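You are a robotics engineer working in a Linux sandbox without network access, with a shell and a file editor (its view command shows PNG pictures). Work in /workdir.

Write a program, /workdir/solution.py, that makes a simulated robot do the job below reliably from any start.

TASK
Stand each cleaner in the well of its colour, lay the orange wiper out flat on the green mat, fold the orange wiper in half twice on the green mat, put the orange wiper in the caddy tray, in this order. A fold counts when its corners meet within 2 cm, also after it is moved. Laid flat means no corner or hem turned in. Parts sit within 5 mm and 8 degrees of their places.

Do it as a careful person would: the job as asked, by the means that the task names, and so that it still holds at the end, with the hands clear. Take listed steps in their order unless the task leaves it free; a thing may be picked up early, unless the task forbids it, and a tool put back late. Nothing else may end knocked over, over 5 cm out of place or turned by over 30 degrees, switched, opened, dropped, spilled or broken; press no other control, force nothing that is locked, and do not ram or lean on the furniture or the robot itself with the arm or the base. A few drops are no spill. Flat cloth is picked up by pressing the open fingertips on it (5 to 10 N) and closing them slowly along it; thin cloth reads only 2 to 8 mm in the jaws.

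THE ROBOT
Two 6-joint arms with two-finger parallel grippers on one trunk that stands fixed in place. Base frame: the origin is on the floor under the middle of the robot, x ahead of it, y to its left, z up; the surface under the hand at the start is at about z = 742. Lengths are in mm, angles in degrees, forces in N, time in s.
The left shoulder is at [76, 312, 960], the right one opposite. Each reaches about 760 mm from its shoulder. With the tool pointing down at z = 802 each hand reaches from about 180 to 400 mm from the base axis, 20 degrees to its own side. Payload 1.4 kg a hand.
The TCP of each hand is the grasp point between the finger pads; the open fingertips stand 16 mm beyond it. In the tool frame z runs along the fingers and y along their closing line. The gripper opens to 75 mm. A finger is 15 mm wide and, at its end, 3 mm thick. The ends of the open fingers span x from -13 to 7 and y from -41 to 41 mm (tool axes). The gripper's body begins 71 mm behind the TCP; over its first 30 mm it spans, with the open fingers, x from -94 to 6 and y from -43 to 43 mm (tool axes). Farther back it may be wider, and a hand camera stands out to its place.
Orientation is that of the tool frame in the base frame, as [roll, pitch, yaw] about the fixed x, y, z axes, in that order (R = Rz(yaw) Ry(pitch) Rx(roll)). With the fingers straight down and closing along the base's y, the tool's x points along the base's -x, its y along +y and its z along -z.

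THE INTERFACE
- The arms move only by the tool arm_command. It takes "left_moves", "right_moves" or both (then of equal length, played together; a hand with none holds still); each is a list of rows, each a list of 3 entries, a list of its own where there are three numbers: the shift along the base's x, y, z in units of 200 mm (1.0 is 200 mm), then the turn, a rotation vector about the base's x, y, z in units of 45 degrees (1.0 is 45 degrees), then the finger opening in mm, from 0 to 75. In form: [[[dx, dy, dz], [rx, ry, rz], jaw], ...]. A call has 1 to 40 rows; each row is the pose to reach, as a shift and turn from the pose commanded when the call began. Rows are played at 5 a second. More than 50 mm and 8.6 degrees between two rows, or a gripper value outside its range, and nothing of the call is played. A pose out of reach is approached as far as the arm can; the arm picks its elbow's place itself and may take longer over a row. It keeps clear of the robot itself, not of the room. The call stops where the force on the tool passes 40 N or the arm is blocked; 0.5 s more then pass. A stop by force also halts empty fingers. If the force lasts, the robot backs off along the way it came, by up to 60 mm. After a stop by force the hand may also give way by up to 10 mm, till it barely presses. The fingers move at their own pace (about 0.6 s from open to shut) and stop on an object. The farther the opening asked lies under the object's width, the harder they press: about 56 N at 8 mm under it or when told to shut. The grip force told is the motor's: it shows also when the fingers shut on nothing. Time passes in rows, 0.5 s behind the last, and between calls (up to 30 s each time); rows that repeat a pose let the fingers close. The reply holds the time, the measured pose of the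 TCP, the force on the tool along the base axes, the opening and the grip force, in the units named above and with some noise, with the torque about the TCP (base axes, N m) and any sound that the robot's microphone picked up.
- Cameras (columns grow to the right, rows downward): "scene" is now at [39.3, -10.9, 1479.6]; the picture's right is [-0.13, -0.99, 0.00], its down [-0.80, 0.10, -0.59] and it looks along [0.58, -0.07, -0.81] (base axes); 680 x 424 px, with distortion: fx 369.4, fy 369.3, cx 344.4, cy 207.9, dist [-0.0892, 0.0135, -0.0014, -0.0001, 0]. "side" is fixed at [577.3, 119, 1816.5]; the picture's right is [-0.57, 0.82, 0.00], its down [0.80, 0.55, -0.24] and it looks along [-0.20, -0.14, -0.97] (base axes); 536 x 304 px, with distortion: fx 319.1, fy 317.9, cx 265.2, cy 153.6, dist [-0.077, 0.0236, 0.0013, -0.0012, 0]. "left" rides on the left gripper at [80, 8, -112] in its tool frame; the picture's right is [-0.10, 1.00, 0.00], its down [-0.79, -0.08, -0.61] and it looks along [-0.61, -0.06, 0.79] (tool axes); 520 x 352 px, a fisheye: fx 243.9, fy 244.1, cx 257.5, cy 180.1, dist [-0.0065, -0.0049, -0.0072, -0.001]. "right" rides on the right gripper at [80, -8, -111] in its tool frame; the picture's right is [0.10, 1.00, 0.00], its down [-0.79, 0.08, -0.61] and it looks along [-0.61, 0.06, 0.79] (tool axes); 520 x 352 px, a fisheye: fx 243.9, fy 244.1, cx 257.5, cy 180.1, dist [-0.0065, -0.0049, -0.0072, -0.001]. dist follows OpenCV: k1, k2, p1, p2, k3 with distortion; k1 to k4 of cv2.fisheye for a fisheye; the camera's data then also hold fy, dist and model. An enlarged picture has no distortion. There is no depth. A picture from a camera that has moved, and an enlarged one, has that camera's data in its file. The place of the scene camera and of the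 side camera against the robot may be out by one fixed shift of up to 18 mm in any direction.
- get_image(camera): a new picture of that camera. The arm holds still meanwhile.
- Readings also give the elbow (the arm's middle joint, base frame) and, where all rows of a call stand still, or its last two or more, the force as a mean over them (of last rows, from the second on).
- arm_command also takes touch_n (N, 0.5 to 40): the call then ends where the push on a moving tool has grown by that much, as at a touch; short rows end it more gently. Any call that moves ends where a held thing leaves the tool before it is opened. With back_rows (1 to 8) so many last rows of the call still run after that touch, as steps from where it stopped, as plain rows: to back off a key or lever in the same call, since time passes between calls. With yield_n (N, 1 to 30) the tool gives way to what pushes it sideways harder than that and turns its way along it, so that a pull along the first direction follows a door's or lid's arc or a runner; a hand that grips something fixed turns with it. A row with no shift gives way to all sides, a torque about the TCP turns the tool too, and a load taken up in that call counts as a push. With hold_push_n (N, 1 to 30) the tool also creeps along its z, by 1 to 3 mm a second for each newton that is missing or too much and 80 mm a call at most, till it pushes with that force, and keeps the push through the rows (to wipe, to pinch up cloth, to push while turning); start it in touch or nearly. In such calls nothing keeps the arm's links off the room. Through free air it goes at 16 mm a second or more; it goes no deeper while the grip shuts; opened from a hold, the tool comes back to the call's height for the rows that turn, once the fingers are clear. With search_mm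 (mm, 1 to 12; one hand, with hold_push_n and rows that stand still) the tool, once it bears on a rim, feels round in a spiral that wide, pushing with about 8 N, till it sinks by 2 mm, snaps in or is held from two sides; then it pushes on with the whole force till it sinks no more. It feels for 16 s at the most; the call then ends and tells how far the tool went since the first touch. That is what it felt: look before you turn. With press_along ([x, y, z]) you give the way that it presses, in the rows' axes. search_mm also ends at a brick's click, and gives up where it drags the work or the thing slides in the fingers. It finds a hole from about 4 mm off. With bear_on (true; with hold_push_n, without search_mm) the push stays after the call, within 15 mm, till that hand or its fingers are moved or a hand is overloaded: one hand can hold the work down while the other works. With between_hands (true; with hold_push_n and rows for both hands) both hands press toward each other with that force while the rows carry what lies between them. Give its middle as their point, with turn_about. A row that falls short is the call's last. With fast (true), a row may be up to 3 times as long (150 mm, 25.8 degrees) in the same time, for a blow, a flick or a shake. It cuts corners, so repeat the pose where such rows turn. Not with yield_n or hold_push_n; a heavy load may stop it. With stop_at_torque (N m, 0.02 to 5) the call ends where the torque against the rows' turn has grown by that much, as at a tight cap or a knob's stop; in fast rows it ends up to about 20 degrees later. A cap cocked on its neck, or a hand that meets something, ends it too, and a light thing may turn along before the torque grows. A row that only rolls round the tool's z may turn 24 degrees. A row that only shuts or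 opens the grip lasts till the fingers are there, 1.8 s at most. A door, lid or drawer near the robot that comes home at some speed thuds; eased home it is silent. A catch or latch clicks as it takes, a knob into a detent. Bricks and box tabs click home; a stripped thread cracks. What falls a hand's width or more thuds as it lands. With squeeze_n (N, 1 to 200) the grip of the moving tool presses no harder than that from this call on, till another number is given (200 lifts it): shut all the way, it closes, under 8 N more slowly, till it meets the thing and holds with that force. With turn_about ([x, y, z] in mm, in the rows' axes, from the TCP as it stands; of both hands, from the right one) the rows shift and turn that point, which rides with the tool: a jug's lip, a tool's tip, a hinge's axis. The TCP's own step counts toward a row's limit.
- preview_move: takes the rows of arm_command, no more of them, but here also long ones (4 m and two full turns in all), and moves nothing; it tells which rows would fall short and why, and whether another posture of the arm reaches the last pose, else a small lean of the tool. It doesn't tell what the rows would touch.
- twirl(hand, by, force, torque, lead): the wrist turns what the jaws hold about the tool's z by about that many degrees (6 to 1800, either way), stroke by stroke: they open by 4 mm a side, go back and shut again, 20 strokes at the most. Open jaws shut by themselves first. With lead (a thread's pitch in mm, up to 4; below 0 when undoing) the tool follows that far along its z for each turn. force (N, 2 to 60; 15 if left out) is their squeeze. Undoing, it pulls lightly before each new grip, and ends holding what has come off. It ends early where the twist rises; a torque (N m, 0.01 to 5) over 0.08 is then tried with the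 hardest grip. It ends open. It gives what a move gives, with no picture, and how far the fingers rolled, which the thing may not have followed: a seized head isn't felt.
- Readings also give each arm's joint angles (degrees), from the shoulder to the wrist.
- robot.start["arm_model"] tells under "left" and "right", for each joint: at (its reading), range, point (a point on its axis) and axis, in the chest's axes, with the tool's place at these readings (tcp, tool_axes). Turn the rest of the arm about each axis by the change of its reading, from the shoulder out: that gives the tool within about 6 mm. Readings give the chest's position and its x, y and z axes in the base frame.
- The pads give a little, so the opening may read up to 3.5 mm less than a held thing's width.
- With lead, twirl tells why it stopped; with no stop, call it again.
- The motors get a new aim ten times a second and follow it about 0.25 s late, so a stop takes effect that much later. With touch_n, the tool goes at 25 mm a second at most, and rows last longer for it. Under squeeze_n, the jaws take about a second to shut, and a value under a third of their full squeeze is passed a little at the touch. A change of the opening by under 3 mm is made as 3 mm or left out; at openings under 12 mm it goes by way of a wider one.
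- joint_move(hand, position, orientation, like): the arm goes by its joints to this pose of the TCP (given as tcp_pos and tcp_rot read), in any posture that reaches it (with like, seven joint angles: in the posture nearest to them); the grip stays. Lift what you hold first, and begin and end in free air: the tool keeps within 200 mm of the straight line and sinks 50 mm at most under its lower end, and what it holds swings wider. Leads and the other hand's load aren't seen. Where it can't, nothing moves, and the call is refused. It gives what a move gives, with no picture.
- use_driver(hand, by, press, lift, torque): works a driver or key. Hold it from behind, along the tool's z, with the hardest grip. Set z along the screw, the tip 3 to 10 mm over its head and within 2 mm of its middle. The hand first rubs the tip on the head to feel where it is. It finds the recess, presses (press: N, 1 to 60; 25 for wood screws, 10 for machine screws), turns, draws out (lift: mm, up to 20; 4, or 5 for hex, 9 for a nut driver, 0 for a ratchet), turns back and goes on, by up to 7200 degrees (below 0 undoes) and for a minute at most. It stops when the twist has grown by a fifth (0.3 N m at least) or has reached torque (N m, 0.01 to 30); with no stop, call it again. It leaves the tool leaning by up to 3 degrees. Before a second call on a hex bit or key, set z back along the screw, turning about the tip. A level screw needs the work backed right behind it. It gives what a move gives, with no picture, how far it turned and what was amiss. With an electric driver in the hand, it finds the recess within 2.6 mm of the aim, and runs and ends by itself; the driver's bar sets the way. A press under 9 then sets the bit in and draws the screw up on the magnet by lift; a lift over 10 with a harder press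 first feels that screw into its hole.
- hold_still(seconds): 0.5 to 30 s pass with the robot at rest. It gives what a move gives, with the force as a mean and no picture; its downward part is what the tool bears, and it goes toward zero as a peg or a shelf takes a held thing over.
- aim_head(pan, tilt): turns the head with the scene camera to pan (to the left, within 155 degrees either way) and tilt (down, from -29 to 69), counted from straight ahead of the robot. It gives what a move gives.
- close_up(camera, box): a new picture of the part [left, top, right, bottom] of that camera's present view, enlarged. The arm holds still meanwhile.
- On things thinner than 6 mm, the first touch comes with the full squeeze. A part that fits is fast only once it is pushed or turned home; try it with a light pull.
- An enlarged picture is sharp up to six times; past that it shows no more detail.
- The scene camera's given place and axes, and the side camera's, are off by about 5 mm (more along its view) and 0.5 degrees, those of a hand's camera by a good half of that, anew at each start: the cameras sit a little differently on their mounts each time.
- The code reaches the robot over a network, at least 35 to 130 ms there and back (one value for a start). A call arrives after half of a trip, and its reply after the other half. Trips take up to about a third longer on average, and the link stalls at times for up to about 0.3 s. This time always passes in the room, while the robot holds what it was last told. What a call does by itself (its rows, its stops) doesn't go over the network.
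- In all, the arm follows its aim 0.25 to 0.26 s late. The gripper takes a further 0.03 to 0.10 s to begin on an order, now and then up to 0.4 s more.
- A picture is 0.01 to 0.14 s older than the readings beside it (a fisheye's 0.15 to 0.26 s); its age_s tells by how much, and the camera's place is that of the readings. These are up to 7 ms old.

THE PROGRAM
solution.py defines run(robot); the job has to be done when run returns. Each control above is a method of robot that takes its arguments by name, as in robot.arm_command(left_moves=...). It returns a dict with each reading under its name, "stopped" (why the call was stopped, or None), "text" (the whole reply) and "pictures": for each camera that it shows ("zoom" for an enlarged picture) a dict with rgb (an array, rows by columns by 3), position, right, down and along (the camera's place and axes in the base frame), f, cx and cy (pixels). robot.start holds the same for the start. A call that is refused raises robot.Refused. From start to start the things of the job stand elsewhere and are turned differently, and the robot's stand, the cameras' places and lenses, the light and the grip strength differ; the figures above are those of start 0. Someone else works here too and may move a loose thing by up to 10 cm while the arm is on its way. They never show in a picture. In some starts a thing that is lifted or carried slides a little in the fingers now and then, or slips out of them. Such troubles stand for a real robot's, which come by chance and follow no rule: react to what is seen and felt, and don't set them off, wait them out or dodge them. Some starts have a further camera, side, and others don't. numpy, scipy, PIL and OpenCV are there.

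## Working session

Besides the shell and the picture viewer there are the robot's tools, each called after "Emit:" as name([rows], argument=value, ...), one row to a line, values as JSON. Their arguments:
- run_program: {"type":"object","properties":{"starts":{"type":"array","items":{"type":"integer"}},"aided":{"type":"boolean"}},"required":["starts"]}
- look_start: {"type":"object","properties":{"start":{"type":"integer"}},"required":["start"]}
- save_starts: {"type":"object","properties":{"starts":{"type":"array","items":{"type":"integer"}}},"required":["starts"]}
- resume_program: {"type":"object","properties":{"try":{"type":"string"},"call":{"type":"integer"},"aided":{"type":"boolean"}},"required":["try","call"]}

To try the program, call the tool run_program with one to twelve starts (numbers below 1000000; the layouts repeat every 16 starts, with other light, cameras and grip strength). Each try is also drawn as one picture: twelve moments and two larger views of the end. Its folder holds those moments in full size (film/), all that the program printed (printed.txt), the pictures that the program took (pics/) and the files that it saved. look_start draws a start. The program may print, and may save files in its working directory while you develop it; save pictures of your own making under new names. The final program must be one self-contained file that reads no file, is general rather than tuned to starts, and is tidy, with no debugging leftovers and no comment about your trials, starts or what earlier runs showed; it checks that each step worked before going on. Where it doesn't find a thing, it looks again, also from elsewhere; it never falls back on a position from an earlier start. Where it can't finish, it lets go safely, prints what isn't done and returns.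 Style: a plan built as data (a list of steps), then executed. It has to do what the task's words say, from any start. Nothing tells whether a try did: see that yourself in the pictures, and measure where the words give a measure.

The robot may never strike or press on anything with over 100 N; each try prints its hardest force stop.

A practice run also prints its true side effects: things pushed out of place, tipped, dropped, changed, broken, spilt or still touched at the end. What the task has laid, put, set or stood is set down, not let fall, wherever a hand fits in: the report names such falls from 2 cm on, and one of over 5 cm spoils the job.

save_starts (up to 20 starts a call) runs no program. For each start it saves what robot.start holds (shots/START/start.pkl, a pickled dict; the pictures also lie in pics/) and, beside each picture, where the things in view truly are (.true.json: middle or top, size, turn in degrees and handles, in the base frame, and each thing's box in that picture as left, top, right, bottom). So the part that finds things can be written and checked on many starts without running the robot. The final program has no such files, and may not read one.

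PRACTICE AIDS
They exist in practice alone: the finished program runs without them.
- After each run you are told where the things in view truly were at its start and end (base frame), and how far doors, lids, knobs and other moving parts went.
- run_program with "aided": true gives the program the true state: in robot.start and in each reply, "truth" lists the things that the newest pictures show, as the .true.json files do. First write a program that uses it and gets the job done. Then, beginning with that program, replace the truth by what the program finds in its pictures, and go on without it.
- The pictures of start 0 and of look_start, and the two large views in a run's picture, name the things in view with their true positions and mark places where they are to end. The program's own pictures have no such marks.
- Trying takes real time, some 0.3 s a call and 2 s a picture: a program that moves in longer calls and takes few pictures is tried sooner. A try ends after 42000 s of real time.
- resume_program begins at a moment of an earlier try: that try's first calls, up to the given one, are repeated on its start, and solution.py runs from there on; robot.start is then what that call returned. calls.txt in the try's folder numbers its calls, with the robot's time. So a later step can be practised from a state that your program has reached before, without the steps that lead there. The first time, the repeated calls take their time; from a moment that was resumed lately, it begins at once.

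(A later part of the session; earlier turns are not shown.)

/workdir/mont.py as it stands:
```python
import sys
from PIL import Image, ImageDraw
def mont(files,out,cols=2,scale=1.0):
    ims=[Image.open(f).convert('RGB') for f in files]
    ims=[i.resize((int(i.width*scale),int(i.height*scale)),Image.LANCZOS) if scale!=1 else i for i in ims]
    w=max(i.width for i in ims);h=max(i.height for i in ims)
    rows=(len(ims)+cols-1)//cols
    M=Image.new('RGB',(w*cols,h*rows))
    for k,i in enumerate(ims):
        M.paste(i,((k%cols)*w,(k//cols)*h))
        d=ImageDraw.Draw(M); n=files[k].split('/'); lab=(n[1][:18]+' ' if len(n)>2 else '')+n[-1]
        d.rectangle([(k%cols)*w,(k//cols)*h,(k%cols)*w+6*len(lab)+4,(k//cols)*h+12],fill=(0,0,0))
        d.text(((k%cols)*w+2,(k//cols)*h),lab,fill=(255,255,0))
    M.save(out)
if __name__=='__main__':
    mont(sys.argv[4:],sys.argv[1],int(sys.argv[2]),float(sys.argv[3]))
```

View /workdir/v/m.png

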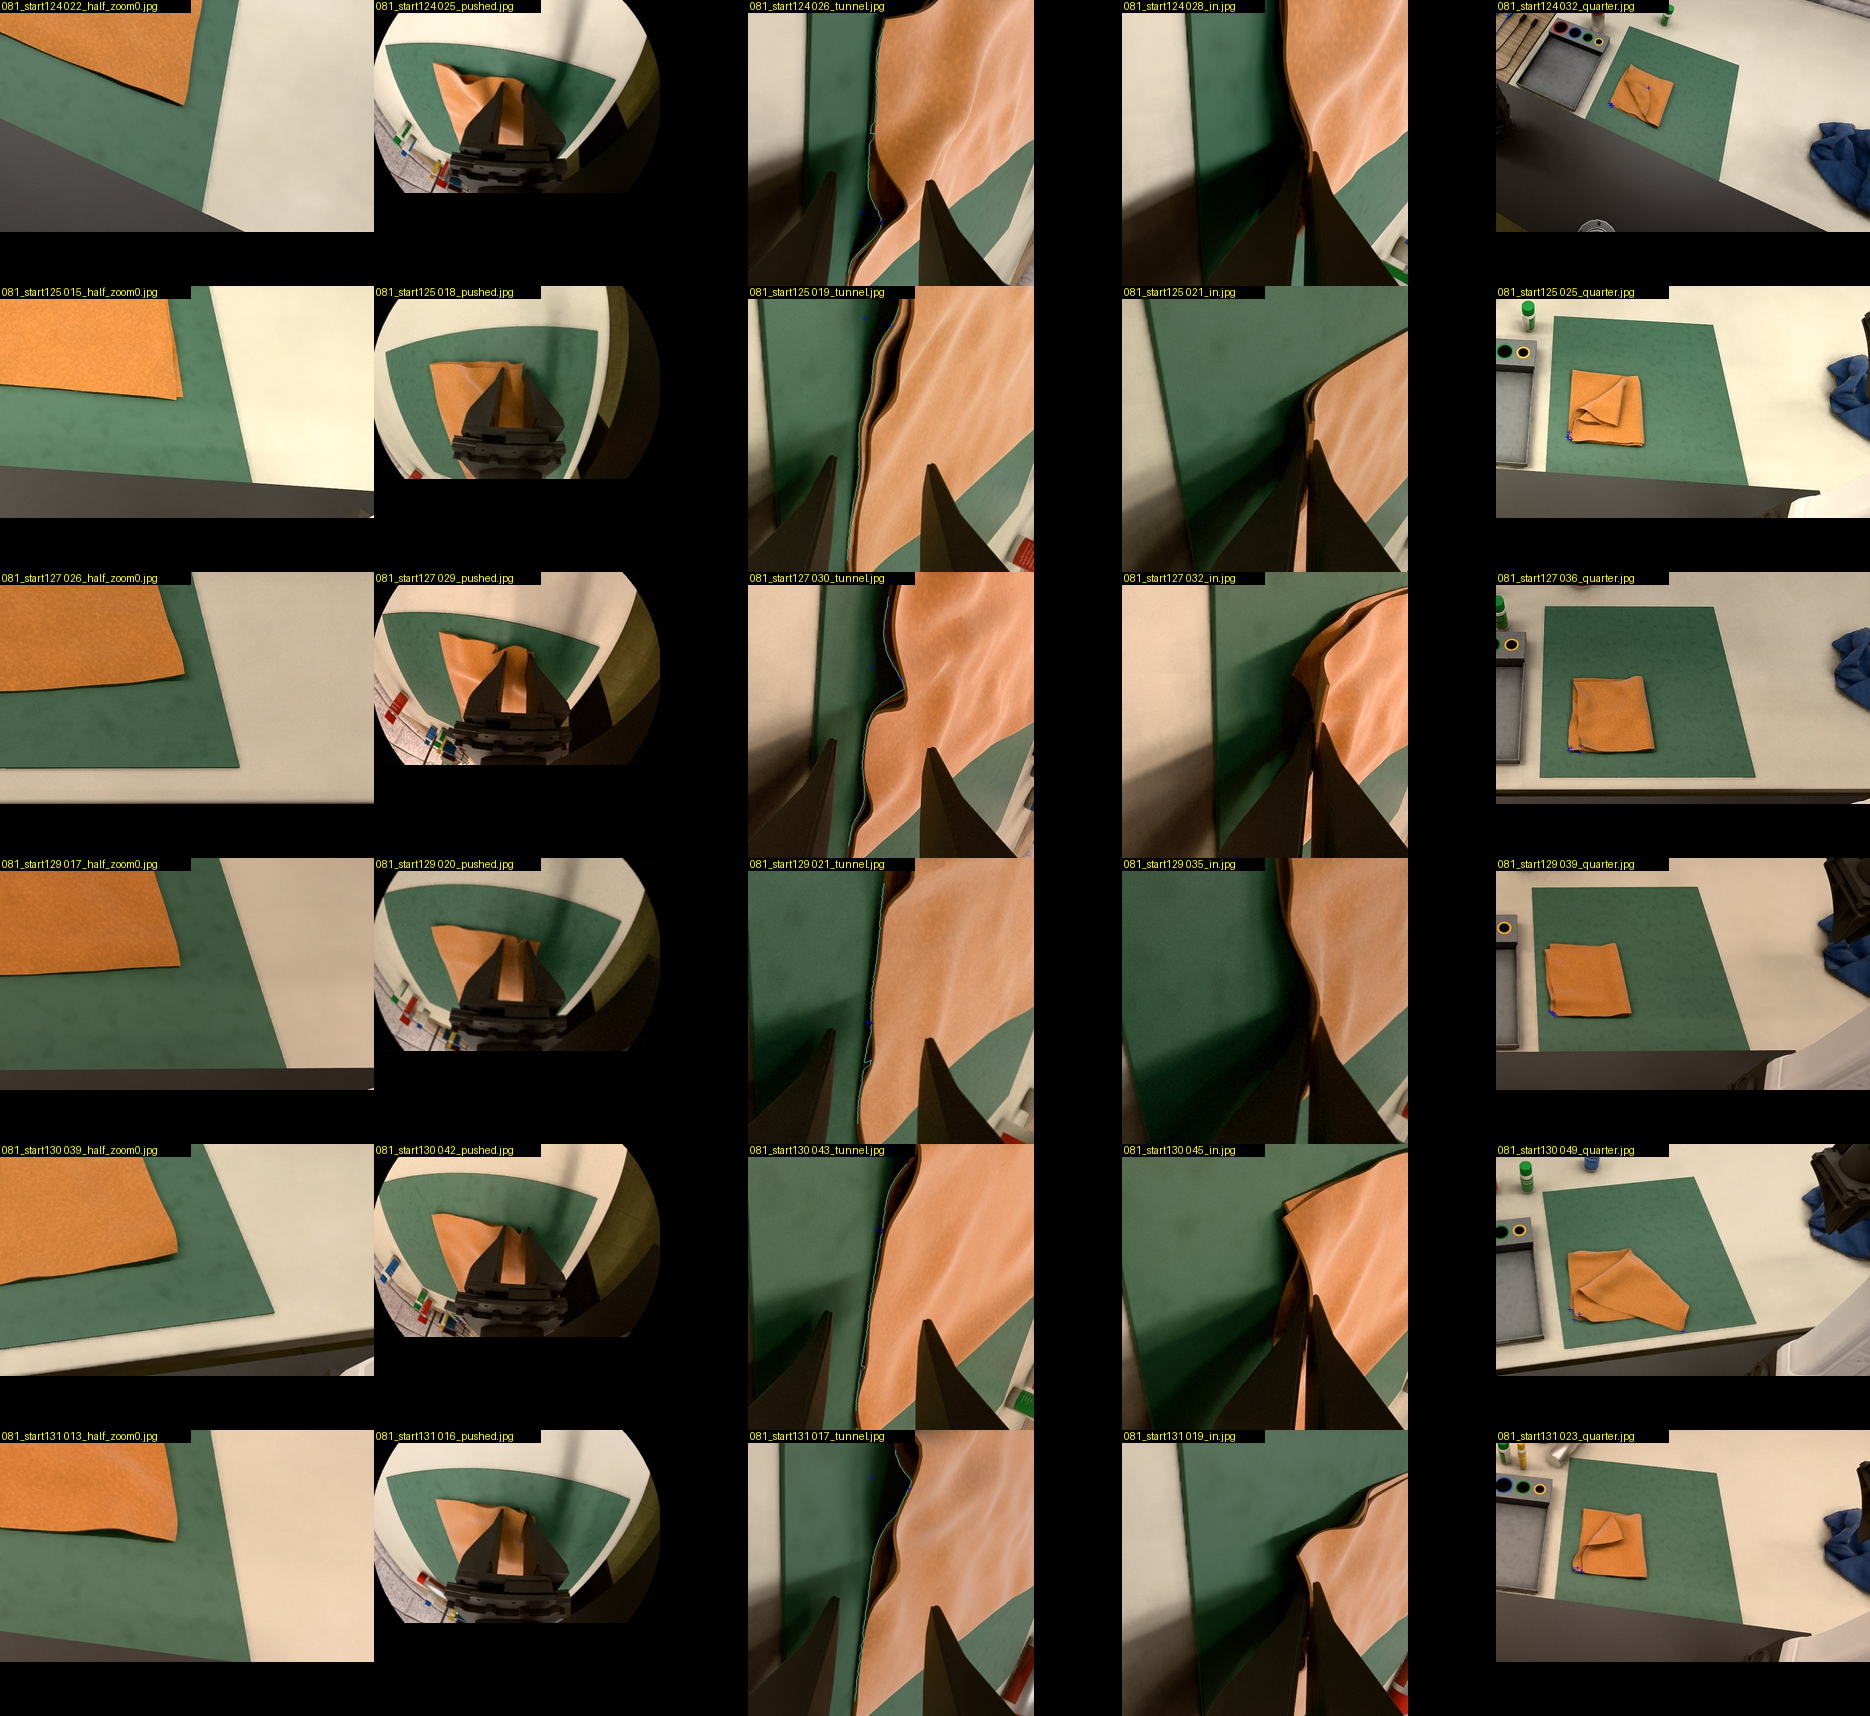

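```bash
cd /workdir; grep -a "tunnel \[\|== quarter" runs/069*/dev.log runs/071*/dev.log | cut -c6-200; sed -n '/def take_end\|def take_corner/,/def covers/p' old/src_071/80_fold.py | grep -v "#dev"; python mont.py v/m.png 8 0.7 $(for s in 88 89 91 92 94 97 98 102; do ls runs/071_start$s/my/*tunnel.jpg | head -1; done)
```

```text
069_start77/dev.log:[18 t220] tunnel [ 6.7 16.5  9.1] 8.9 8.9
069_start77/dev.log:[38 t251] == quarter 0.260 C [[278, -35, 744], [282, -40, 743], [276, -20, 751], [277, -18, 744]] d [6, 22, 7, 17, 16, 22] top 761.0 open 0.28
071_start102/dev.log:[205 t428] tunnel [-18.5  19.7   4.8] 4.6 6.8
071_start102/dev.log:[227 t461] == quarter 0.338 C [[260, -1, 743], [263, 2, 748], [264, 6, 761], [222, -211, 750]] d [6, 13, 221, 213, 19, 216] top 777.0 open 0.34
071_start88/dev.log:[287 t586] tunnel [-22.1   5.9   8.1] 8.2 9.3
071_start88/dev.log:[321 t626] tunnel [31.9 20.1  9.4] 9.4 16.4
071_start88/dev.log:[342 t651] == quarter 0.265 C [[285, 43, 744], [287, 43, 743], [270, -77, 756], [306, 49, 773]] d [2, 121, 132, 36, 121, 36] top 782.0 open 0.28
071_start89/dev.log:[178 t353] tunnel [-20.4   9.9   7. ] 7.1 8.9
071_start89/dev.log:[200 t380] == quarter 0.255 C [[264, -46, 748], [257, -55, 748], [260, -54, 759], [265, -47, 743]] d [11, 11, 18, 5, 14, 12] top 762.0 open 0.26
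071_start91/dev.log:[151 t309] tunnel [33.4 19.7  9. ] 9.1 15.8
071_start91/dev.log:[173 t337] == quarter 0.259 C [[260, 92, 743], [259, 92, 745], [258, 114, 748], [338, 23, 747]] d [2, 22, 121, 104, 22, 104] top 768.0 open 0.28
071_start92/dev.log:[312 t614] tunnel [-29.1   7.8  13.1] 9.8 16.5
071_start92/dev.log:[347 t656] tunnel [-20.9  13.4   6.1] 6.0 16.4
071_start92/dev.log:[380 t696] tunnel [-20.9  12.5   6.5] 6.4 17.9
071_start92/dev.log:[412 t734] tunnel [-22.1  10.8   7.6] 7.8 17.1
071_start92/dev.log:[445 t774] tunnel [39.2 18.4  9.2] 9.2 10.3
071_start92/dev.log:[466 t802] == quarter 0.265 C [[269, 91, 743], [348, 16, 750], [266, 112, 743], [263, 87, 743]] d [109, 126, 25, 7, 21, 110] top 769.0 open 0.28
071_start94/dev.log:[136 t272] tunnel [45.  20.8  8.7] 8.6 8.6
071_start94/dev.log:[158 t299] == quarter 0.264 C [[279, 39, 743], [280, 35, 747], [284, 64, 743], [373, -42, 751]] d [5, 29, 138, 124, 25, 120] top 764.0 open 0.28
071_start97/dev.log:[155 t320] tunnel [-16.8  13.8   8.7] 9.3 14.2
071_start97/dev.log:[177 t346] == quarter 0.260 C [[289, -82, 745], [295, -89, 743], [282, -77, 755], [277, -75, 751]] d [9, 21, 6, 15, 13, 24] top 758.0 open 0.27
071_start98/dev.log:[148 t271] tunnel [-19.2  25.6   1.6] 1.5 6.2
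071_start98/dev.log:[160 t286] tunnel [-19.2  25.6   1.6] 1.5 2.7
071_start98/dev.log:[172 t301] tunnel [15.9 28.3  9. ] 9.1 13.5
071_start98/dev.log:[194 t327] == quarter 0.271 C [[278, -81, 743], [272, -87, 744], [264, -68, 743], [326, -162, 748]] d [8, 20, 112, 94, 19, 92] top 764.0 open 0.28
    def take_end(self, nose, inward):
        """Push the end of the crease back till both layers ruck up, slide the lip under them and shut; tell where."""
        rig, aside = self.rig, -leftward(inward)
        self.bench.travel({"right": self.scoop(nose - 10 * inward, 28, inward)}, {"right": 28})
        for start, push in ((1, 28), (-14, 42), (-24, 52)):
            self.slide_lip(inward, *(nose + far * aside + depth * inward for far, depth in
                                     ((start, -10), (start, 16), (-push, 17), (-push, -8))))
            floor = self.lip()[2] - 2.4
            rig.settle({"right": self.scoop(nose - 84 * aside - 12 * inward, 14, inward)}, 3)
            edge = self.tunnel(inward, floor)
            if edge is not None:
                break
        else:
            raise Trouble("the end of the wiper does not rise from the mat")
        self.slide_lip(inward, edge - 9 * inward, edge + 7 * inward)
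        # The cloth clings to the pad, so the lip lifts it and then slips in deeper along its own slope.
        rows = [(8, 7, 28), (8, 13, 28), (8, 13, 28), (13, 9, 28), (18, 5, 28), (18, 5, 28),
                (18, 7, 21), (18, 10, 14), (18, 10, 7), (18, 10, 0), (18, 10, 0)]
        track = [self.scoop(edge + depth * inward, floor - MAT_Z + height, inward, opening=jaw) for depth, height, jaw in rows]
        rig.play({"right": list(map(rig.arms["right"].told, track))}, {"right": [jaw for _, _, jaw in rows]})
        return edge

    def covers(self, place):
```

View /workdir/v/m.png

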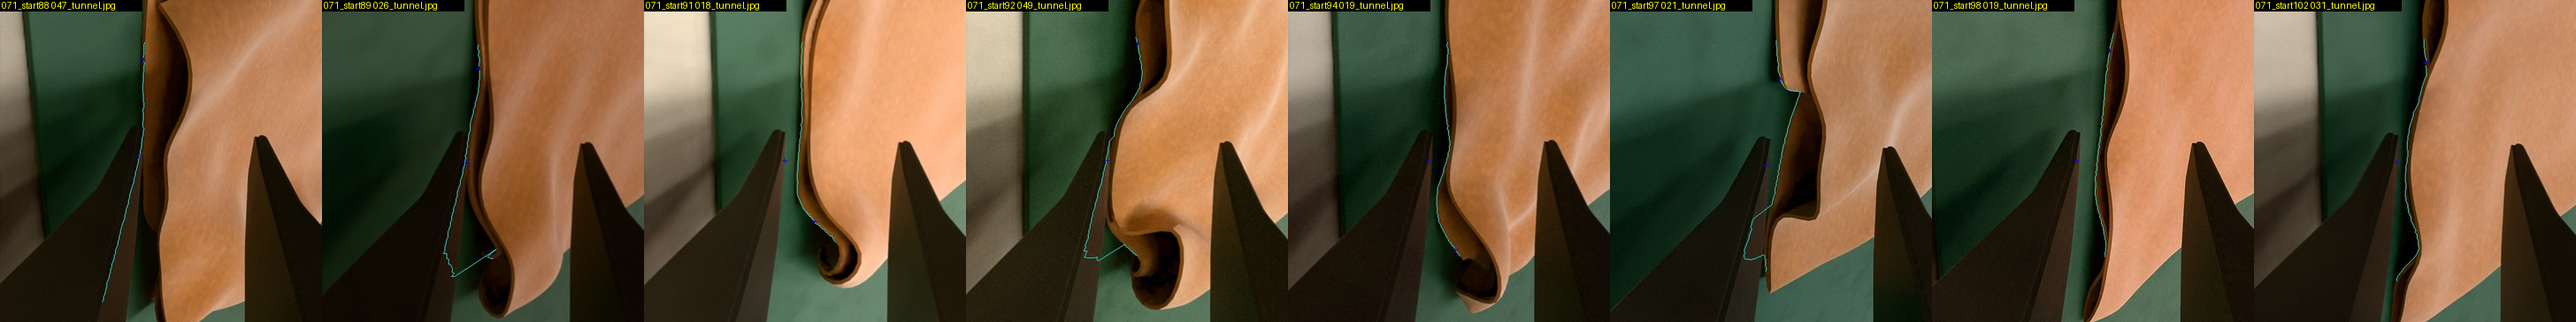

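```bash
cd /workdir; wc -l src/*.py; cat src/10_geometry.py src/20_rig.py
```

```text
  306 src/10_geometry.py
  194 src/20_rig.py
   76 src/30_vision.py
  194 src/40_bench.py
  417 src/50_cleaners.py
  215 src/60_cloth.py
  199 src/70_spread.py
  226 src/80_fold.py
   48 src/90_plan.py
 1875 total
"""Stand four cleaners in their wells, then spread, fold and stow a wiper.

Lengths are in mm and angles in degrees. Places are given in a frame that is
the robot's base frame as the scene camera sees it, levelled on the green mat.
"""
import contextlib
import functools
import itertools
from collections import namedtuple

import cv2
import numpy as np
from scipy import ndimage, optimize
from scipy.spatial import KDTree
from scipy.spatial.transform import Rotation

HANDS = ("left", "right")
OTHER = {"left": "right", "right": "left"}
SIDE = {"left": 1.0, "right": -1.0}
UP = np.array([0.0, 0.0, 1.0])

MAT_Z, MAT_SIZE = 742.0, 381.0
TABLE_Z = 740.0
WIPER_SIZE = 296.0
FINGERTIP = np.array([0.0, 0.0, 14.0])

Pose = namedtuple("Pose", "pos rot")


class Trouble(Exception):
    """A step did not work out."""


# ---------------------------------------------------------------- geometry

def vec(*parts):
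    return np.hstack(parts).astype(float)


def length(v):
    return np.linalg.norm(v, axis=-1)


def unit(v):
    return v / np.maximum(length(v), 1e-9)[..., None]


def heading(v):
    return np.degrees(np.arctan2(v[..., 1], v[..., 0]))


def toward(angle):
    angle = np.radians(angle)
    return np.stack([np.cos(angle), np.sin(angle)], axis=-1)


def leftward(v):
    return np.stack([-v[..., 1], v[..., 0]], axis=-1)


def wrap(angle, period=360.0):
    return (angle + period / 2) % period - period / 2


def at_height(xy, z):
    xy = np.asarray(xy, float)[..., :2]
    return np.concatenate([xy, np.broadcast_to(z, xy.shape[:-1])[..., None]], axis=-1)


def turn(rotvec):
    shape = np.shape(rotvec)[:-1] + (3, 3)
    return Rotation.from_rotvec(np.reshape(rotvec, (-1, 3)), degrees=True).as_matrix().reshape(shape)


def turn_between(start, end):
    return Rotation.from_matrix(end @ start.T).as_rotvec(degrees=True)


def tool(azimuth, lean):
    """Tool axes with a level closing line and the fingers leaning toward azimuth."""
    angles = np.stack(np.broadcast_arrays(azimuth, np.negative(lean)), axis=-1)
    return Rotation.from_euler("ZY", angles, degrees=True).as_matrix() * [-1.0, 1.0, -1.0]


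def azimuth_of(pose):
    return heading(-leftward(pose.rot[:2, 1]))


def lean_of(pose):
    return np.degrees(np.arcsin(-pose.rot[2, 0]))


def tip_pose(point, rot):
    """The pose that puts the fingertips at a point."""
    return Pose(point - rot @ FINGERTIP, rot)


def tip_of(pose):
    return pose.pos + pose.rot @ FINGERTIP


def stacked(poses):
    return Pose(*map(np.array, zip(*poses)))


def shifted(pose, shift):
    return Pose(pose.pos + shift, pose.rot)


def between(start, end, share):
    return Pose(start.pos + share * (end.pos - start.pos),
                turn(share * turn_between(start.rot, end.rot)) @ start.rot)


# --------------------------------------------------------- arm and gripper

class Arm:
    """The joints of one arm, and how far the hand truly lies from its readings."""

    LIMITS = np.array([[-110.0, -60, 26, -88, -70, -118], [110, 118, 170, 88, 70, 118]])
    WRIST, MOTOR = vec(44.0, 0.0, 166.3), 42.0  # from the wrist to the TCP; the radius of the wrist's motor
    SAG = vec(0, 0.065, 0.1, 0.25, 0.7, 0)  # degrees for each N m that a joint bears
    # The errors are: six joint zeros, shift and tilt of the base, turn and shift of the camera.
    USUAL_ERRORS = vec(0, -0.6, 0.3, np.zeros(6), 0.1, -0.7, np.zeros(6))
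    ERROR_SPREAD = vec(0.5, 0.5, 0.5, 1.3, 1.5, 3, 5, 5, 5, 0.2, 0.3, 0.3, 0.3, 0.3, 2.8, 2.8, 2.8)

    def __init__(self, hand):
        self.base = vec(60, 300 * SIDE[hand], 960)
        self.errors = self.USUAL_ERRORS

    def lower(self, by):
        """Take note that the hand is truly lower than was thought."""
        self.errors = self.errors - by * np.eye(len(self.errors))[8]

    def bearing(self, point):
        return heading(point[..., :2] - self.base[:2])

    def angles(self, pose):
        """Joint angles, from the base to the wrist, for one pose or an array of them."""
        upper_arm, forearm = 264.0, np.hypot(245.0, 60.0)
        wrist = pose.pos - pose.rot @ self.WRIST - self.base
        swing = heading(wrist)
        hand = turn(-np.multiply.outer(swing, UP)) @ pose.rot * [-1, 1, -1]
        pitch = np.arctan2(hand[..., 0, 2], hand[..., 2, 2])
        out = length(wrist[..., :2]) - 20.0 + 74.0 * np.sin(pitch)
        rise = wrist[..., 2] + 74.0 * np.cos(pitch)
        bend = np.arccos(np.clip((out ** 2 + rise ** 2 - upper_arm ** 2 - forearm ** 2)
                                 / (2 * upper_arm * forearm), -1, 1))
        shoulder = np.arctan2(out, rise) - np.arctan2(forearm * np.sin(bend), upper_arm + forearm * np.cos(bend))
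        elbow = bend + np.arctan2(60.0, 245.0)
        return np.degrees(np.stack([np.radians(swing), shoulder, elbow, pitch + np.pi - shoulder - elbow,
                                    -np.arcsin(np.clip(hand[..., 1, 2], -1, 1)),
                                    np.arctan2(hand[..., 1, 0], hand[..., 1, 1])], axis=-1))

    def links(self, angles):
        """Axis and place of each joint, and the pose of the tool."""
        axes, places, place, rot = [], [], self.base, np.eye(3)
        chain = ((2, (20, 0, 0)), (1, (0, 0, 264)), (1, (-60, 0, 245)),
                 (1, (0, 0, -74)), (0, (0, 0, 0)), (2, (-44, 0, -166.3)))
        for angle, (axis, link) in zip(angles - [0, 0, 0, 180, 0, 0], chain):
            axes.append(rot[:, axis])
            places.append(place)
            rot = rot @ turn(angle * np.eye(3)[axis])
            place = place + rot @ link
        return np.array(axes), np.array(places), Pose(place, rot * [-1, 1, -1])

    def slack(self, angles):
        """How far the joints stand from their readings."""
        axes, places, pose = self.links(angles)
        centres = np.vstack([(places[1:4] + places[2:5]) / 2,
                             places[4] + [[0, 0, 30], [15, 0, 90]] @ pose.rot.T])
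        moments = np.cross(centres - places[:, None], -0.00981 * UP) * vec(1.2, 1.0, 0.4, 0.4, 0.7)[:, None]
        return self.errors[:6] + self.SAG * np.triu(np.einsum("jmk,jk->jm", moments, axes), -1).sum(axis=1)

    def true(self, read):
        angles, tilt = self.angles(read), turn(vec(self.errors[9:11], 0))
        pose = self.links(angles + self.slack(angles))[2]
        return Pose(self.base + self.errors[6:9] + tilt @ (pose.pos - self.base), tilt @ pose.rot)

    def true_angles(self, pose):
        tilt = turn(vec(self.errors[9:11], 0))
        return self.angles(Pose(self.base + (pose.pos - self.base - self.errors[6:9]) @ tilt, tilt.T @ pose.rot))

    def told(self, pose):
        """What the arm has to read for the hand to be truly at this pose."""
        angles = self.true_angles(pose)
        return self.links(angles - self.slack(angles))[2]

    def room(self, pose):
        """Degrees left to the nearest joint limit; below 0 if out of reach."""
        angles = self.true_angles(pose) - self.errors[:6]
        return np.minimum(angles - self.LIMITS[0], self.LIMITS[1] - angles).min(axis=-1)

    def motor(self, pose):
        """The middle of the motor that stands out from the wrist, for one pose or an array of them."""
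        wrist = pose.pos - pose.rot @ self.WRIST
        return wrist + 70 * unit(np.cross(pose.rot[..., 2], at_height(leftward(wrist[..., :2] - self.base[:2]), 0)))

    def limbs(self, pose):
        """The upper arm, the forearm and the wrist, as obstacles to the other hand."""
        joints, motor = self.links(self.true_angles(pose))[1], self.motor(pose)
        return [Link(joints[1], joints[2], 60.0), Link(joints[2], joints[3], 55.0),
                Link(joints[3], motor, self.MOTOR), Link(joints[4], motor, self.MOTOR)]

    def clearance(self, pose, points, obstacles):
        """The least distance from points of the tool, and from the wrist's motor, to the obstacles."""
        motor = self.motor(pose)
        return np.min([clearance(pose, points, obstacles)]
                      + [thing.distance(motor) - self.MOTOR for thing in obstacles if not isinstance(thing, Wall)], axis=0)

    def camera(self, read, mount):
        """The true pose of a camera that is said to sit at mount in the tool frame."""
        pose = self.true(read)
        return Pose(pose.pos + pose.rot @ (mount.pos + self.errors[14:]),
                    pose.rot @ turn(self.errors[11:14]) @ mount.rot)

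    def swing_to(self, start, end, draw):
        """Poses on the way that turns all joints evenly, with the hand drawn in on the way by draw."""
        first, last = self.angles(start), self.angles(end)
        poses = []
        for share in np.linspace(0, 1, 21)[1:-1]:
            pose = self.links(first + (last - first) * share)[2]
            poses.append(shifted(pose, vec(-draw * np.sin(np.pi * share) * toward(self.bearing(pose.pos)), 0)))
        return poses + [end]


def gripper_points(opening):
    """Points on the surface of the hand, in the tool frame."""
    points = []
    for z, back, thick in ((15, -8, 3), (5, -13, 4), (-5, -21, 7), (-16, -30, 10), (-28, -41, 15),
                           (-39, -55, 22), (-48, -72, 29), (-55, -95, 31), (-70, -95, 31)):
        for x in np.linspace(back, 7, 2 + int(-back / 14)):
            points += [(x, side * (opening / 2 + out), z)
                       for side in (-1, 1) for out in np.linspace(0, thick, 2 + thick // 16)]
    points += itertools.product(np.linspace(-94, 6, 8), np.linspace(-46, 46, 7), (-64, -88))
    for z in (-105, -125, -145, -170, -200, -240):
        points += [(*(vec(-44, 0) + 32 * toward(angle)), z) for angle in range(0, 360, 30)]
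    points += itertools.product(range(0, 70, 16), (-9, 9), [-126])
    points += itertools.product((75, 106), (-22, 0, 22), (-108, -141))
    return np.array(points, float)


class Post(namedtuple("Post", "centre radius top")):
    """An upright cylinder that stands on the table."""

    def distance(self, points):
        flat = np.sqrt((points[..., 0] - self.centre[0]) ** 2 + (points[..., 1] - self.centre[1]) ** 2)
        return outside(flat - self.radius, points[..., 2] - self.top)


class Block(namedtuple("Block", "centre yaw half bottom top")):
    """An upright box."""

    def distance(self, points):
        (cos, sin), x, y = toward(self.yaw), points[..., 0] - self.centre[0], points[..., 1] - self.centre[1]
        flat = outside(abs(x * cos + y * sin) - self.half[0], abs(y * cos - x * sin) - self.half[1])
        return outside(flat, np.maximum(points[..., 2] - self.top, self.bottom - points[..., 2]))


class Wall(namedtuple("Wall", "point normal")):
    """An upright plane; the free side is the one that the normal points to."""

    def distance(self, points):
        return (points[..., :2] - self.point) @ self.normal


class Link(namedtuple("Link", "start end radius")):
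    """A rod with round ends."""

    def distance(self, points):
        along = self.end - self.start
        share = np.clip((points - self.start) @ along / (along @ along), 0, 1)
        return length(points - self.start - share[..., None] * along) - self.radius


class Cloud(KDTree):
    """A thing that is known by points on its surface."""

    def distance(self, points):
        return self.query(points, distance_upper_bound=90)[0].clip(max=90) - 8


def walls_between(tips):
    """For each hand, a wall half way to the other hand's fingertips, if that hand is at work too."""
    return {hand: [Wall((tip + tips[OTHER[hand]])[:2] / 2, unit((tip - tips[OTHER[hand]])[:2]))]
            if len(tips) > 1 else [] for hand, tip in tips.items()}


def outside(a, b):
    return np.sqrt(np.maximum(a, 0) ** 2 + np.maximum(b, 0) ** 2) + np.minimum(np.maximum(a, b), 0)


def placed(pose, points):
    """Where points of the tool are, for one pose or an array of them."""
    return points @ np.swapaxes(pose.rot, -1, -2) + pose.pos[..., None, :]


def clearance(pose, points, obstacles):
    """The least distance from points of the tool to the obstacles, for one pose or an array of them."""
    cloud = placed(pose, points)
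    return np.min([thing.distance(cloud).min(axis=-1) for thing in obstacles], axis=0)


ROBOT_BODY = {"shelf": Block(vec(0, 0), 0.0, (173.0, 410.0), 800.0, 868.0),
              "left shoulder": Post(vec(60, 300), 76.0, 1030.0), "right shoulder": Post(vec(60, -300), 76.0, 1030.0)}
TABLE = Block(vec(0, 0), 0.0, (2000.0, 2000.0), 0.0, MAT_Z)


# ------------------------------------------------------- cameras and motion

class Picture:
    """A picture together with the place and lens of its camera."""

    def __init__(self, data):
        self.rgb = data["rgb"]
        self.pos = np.array(data["position"], float)
        axes = np.array([data["right"], data["down"], data["along"]], float).T
        self.rot = Rotation.from_matrix(axes).as_matrix()
        self.lens = np.array([[data["f"], 0, data["cx"]], [0, data.get("fy", data["f"]), data["cy"]], [0, 0, 1.0]])
        self.dist = np.array(data["dist"], float) if "dist" in data else np.zeros(5)
        self.fisheye = data.get("model") == "fisheye"
        self.size = vec(self.rgb.shape[1], self.rgb.shape[0])

    def pixels(self, points):
        x, y, z = np.moveaxis((np.asarray(points, float) - self.pos) @ self.rot, -1, 0)
        if self.fisheye:
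            off = np.maximum(np.hypot(x, y), 1e-9)
            angle = np.minimum(np.arctan2(off, z), 1.3)
            scale = angle * np.polyval(vec(self.dist[::-1], 1), angle ** 2) / off
            x, y = x * scale, y * scale
        else:
            k1, k2, p1, p2, k3 = self.dist
            x, y = x / np.maximum(z, 1e-3), y / np.maximum(z, 1e-3)
            r2 = x * x + y * y
            scale = np.polyval([k3, k2, k1, 1], np.minimum(r2, 2.5))
            x, y = (x * scale + 2 * p1 * x * y + p2 * (r2 + 2 * x * x),
                    y * scale + 2 * p2 * x * y + p1 * (r2 + 2 * y * y))
        return np.stack([x, y], axis=-1) * self.lens.diagonal()[:2] + self.lens[:2, 2]

    def rays(self, pixels):
        pixels = np.asarray(pixels, float)
        flat = pixels.reshape(-1, 1, 2)
        if not len(flat):
            return np.zeros((0, 3))
        if self.fisheye:
            plane = cv2.fisheye.undistortPoints(flat, self.lens, self.dist)
        else:
            plane = cv2.undistortPointsIter(flat, self.lens, self.dist, None, None, (3, 20, 1e-6))
        return unit(at_height(plane.reshape(pixels.shape), 1.0)) @ self.rot.T

    def places(self, pixels, z):
        """Where the rays through these pixels come down to height z."""
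        return strike(self.pos, self.rays(pixels), z)

    def inside(self, pixels, margin=0):
        return np.all((pixels >= margin) & (pixels <= self.size - 1 - margin), axis=-1)


def strike(origin, rays, z):
    return origin[:2] + rays[..., :2] * ((z - origin[2]) / np.minimum(rays[..., 2], -1e-3))[..., None]


def sample(image, pixels):
    """Interpolated values of an image at any array of pixel places."""
    if image.ndim == 3:
        return np.stack([sample(image[..., k], pixels) for k in range(image.shape[2])], axis=-1)
    return ndimage.map_coordinates(image, [pixels[..., 1], pixels[..., 0]], np.float32, order=1, mode="nearest")


class Rig:
    """The robot, with the corrections found for its arms and its scene camera."""

    def __init__(self, robot):
        self.robot = robot
        self.state = dict(robot.start)
        self.arms = {hand: Arm(hand) for hand in HANDS}
        self.jaw = {hand: min(75.0, self.width(hand)) for hand in HANDS}
        self.scene_error = Pose(np.zeros(3), np.eye(3))
        self.lenses = dict(robot.start["pictures"])
        self.mounts = {hand: self.mount(hand, Picture(self.lenses[hand])) for hand in HANDS}

    def call(self, control, **arguments):
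        try:
            reply = getattr(self.robot, control)(**arguments)
        except self.robot.Refused as refusal:
            raise Trouble(f"{control} was refused: {refusal}") from None
        self.state.update(reply)
        return reply

    def reading(self, hand):
        return Pose(vec(self.state[hand + "_tcp_pos"]),
                    Rotation.from_euler("xyz", self.state[hand + "_tcp_rot"], degrees=True).as_matrix())

    def pose(self, hand):
        return self.arms[hand].true(self.reading(hand))

    def tip(self, hand):
        return tip_of(self.pose(hand))

    def width(self, hand):
        return self.state[hand + "_width"]

    def mount(self, hand, picture):
        read = self.reading(hand)
        return Pose((picture.pos - read.pos) @ read.rot, read.rot.T @ picture.rot)

    def placed(self, camera, data):
        picture = Picture(data)
        if camera == "scene":
            picture.pos, picture.rot = picture.pos + self.scene_error.pos, self.scene_error.rot @ picture.rot
        else:
            picture.pos, picture.rot = self.arms[camera].camera(self.reading(camera), self.mount(camera, picture))
        return picture

    def look(self, camera):
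        self.lenses[camera] = self.call("get_image", camera=camera)["pictures"][camera]
        return self.placed(camera, self.lenses[camera])

    def view(self, camera):
        """The geometry of a camera's whole view as it is now, without a new picture."""
        picture = self.placed(camera, self.lenses[camera])
        if camera != "scene":
            picture.pos, picture.rot = self.arms[camera].camera(self.reading(camera), self.mounts[camera])
        return picture

    def look_at(self, camera, points):
        """An enlarged picture that takes in these points."""
        view = self.view(camera)
        pixels = np.clip(view.pixels(points).reshape(-1, 2), 0, view.size)
        middle = (pixels.min(axis=0) + pixels.max(axis=0)) / 2
        half = np.minimum(np.maximum(np.ptp(pixels, axis=0) / 2 + 2, view.size / 12), view.size / 2)
        middle = np.clip(middle, half, view.size - half)
        box = [int(edge) for edge in vec(middle - half, middle + half)]
        return self.placed(camera, self.call("close_up", camera=camera, box=box)["pictures"]["zoom"])

    def wait(self, seconds):
        self.call("hold_still", seconds=seconds)

    def play(self, tracks, jaws=None, **options):
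        """Play one reading a row for each hand in tracks; tell why the motion stopped, if it did."""
        count = len(next(iter(tracks.values())))
        openings = {hand: np.broadcast_to((jaws or {}).get(hand, self.jaw[hand]), count) for hand in tracks}
        origins, done = {hand: self.reading(hand) for hand in tracks}, 0
        while done < count:
            rows = {hand: np.array([[(pose.pos - origins[hand].pos) / 200, turn_between(origins[hand].rot, pose.rot) / 45]
                                    for pose in track[done:done + 40]]) for hand, track in tracks.items()}
            # A call holds 40 rows at most, and its turn is kept well under half a circle.
            take = min(np.argmax(np.append(length(part[:, 1]) > 2.2, True)) for part in rows.values())
            stopped = self.call("arm_command", **options, **{
                hand + "_moves": [row.tolist() + [float(jaw)] for row, jaw in zip(part[:take], openings[hand][done:])]
                for hand, part in rows.items()})["stopped"]
            done += take
            origins = {hand: track[done - 1] for hand, track in tracks.items()}
            self.jaw.update({hand: float(openings[hand][done - 1]) for hand in tracks})
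            if stopped:
                return stopped
            for hand, goal in origins.items():
                if "hold_push_n" not in options and length(self.reading(hand).pos - goal.pos) > 38:
                    return f"the {hand} hand fell short"
        return None

    def try_move(self, routes, step=44.0, jaws=None, **options):
        """Lead the hands through their waypoints together, at up to step mm a row; tell why they stopped early."""
        routes = {hand: [self.reading(hand)] + [self.arms[hand].told(pose) for pose in
                                                (route if isinstance(route, list) else [route])]
                  for hand, route in routes.items()}
        legs = np.max([[max(length(b.pos - a.pos) / step, length(turn_between(a.rot, b.rot)) / 7.4, 1e-3)
                        for a, b in zip(route, route[1:])] for route in routes.values()], axis=0)
        ends = np.cumsum(vec(0, legs))
        pace = np.ones(int(np.ceil(ends[-1])) + (1 if ends[-1] > 2 else 0))
        pace[[0, -1]] = 0.5 if ends[-1] > 2 else 1.0
        marks = np.interp(np.cumsum(pace) / pace.sum() * ends[-1], ends, np.arange(len(ends)))
        leg = np.minimum(marks.astype(int), len(legs) - 1)
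        tracks = {hand: [between(route[k], route[k + 1], mark - k) for k, mark in zip(leg, marks)]
                  for hand, route in routes.items()}
        return self.play(tracks, jaws, **options)

    def move(self, routes, step=44.0, jaws=None, **options):
        stopped = self.try_move(routes, step, jaws, **options)
        if stopped:
            raise Trouble(f"a move ended early: {stopped}")

    def nudge(self, hand, pose):
        """Make a short move and let the hand come to rest."""
        start, goal = self.reading(hand), self.arms[hand].told(pose)
        count = 1 + int(max(length(goal.pos - start.pos) / 8, length(turn_between(start.rot, goal.rot)) / 4))
        stopped = self.play({hand: [between(start, goal, (k + 1) / count) for k in range(count)] + [goal]})
        if stopped:
            raise Trouble(f"a move ended early: {stopped}")

    def settle(self, poses, within=1.5):
        """Correct the hands till they rest at these poses."""
        for _ in range(4):
            if max(length(tip_of(pose) - self.tip(hand)) for hand, pose in poses.items()) < within:
                return
            self.move(poses, step=15)

    def stand(self, jaws, **options):
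        """Play rows that stand still; jaws holds each hand's openings, one a row."""
        return self.play({hand: [self.reading(hand)] * len(row) for hand, row in jaws.items()}, jaws, **options)
```

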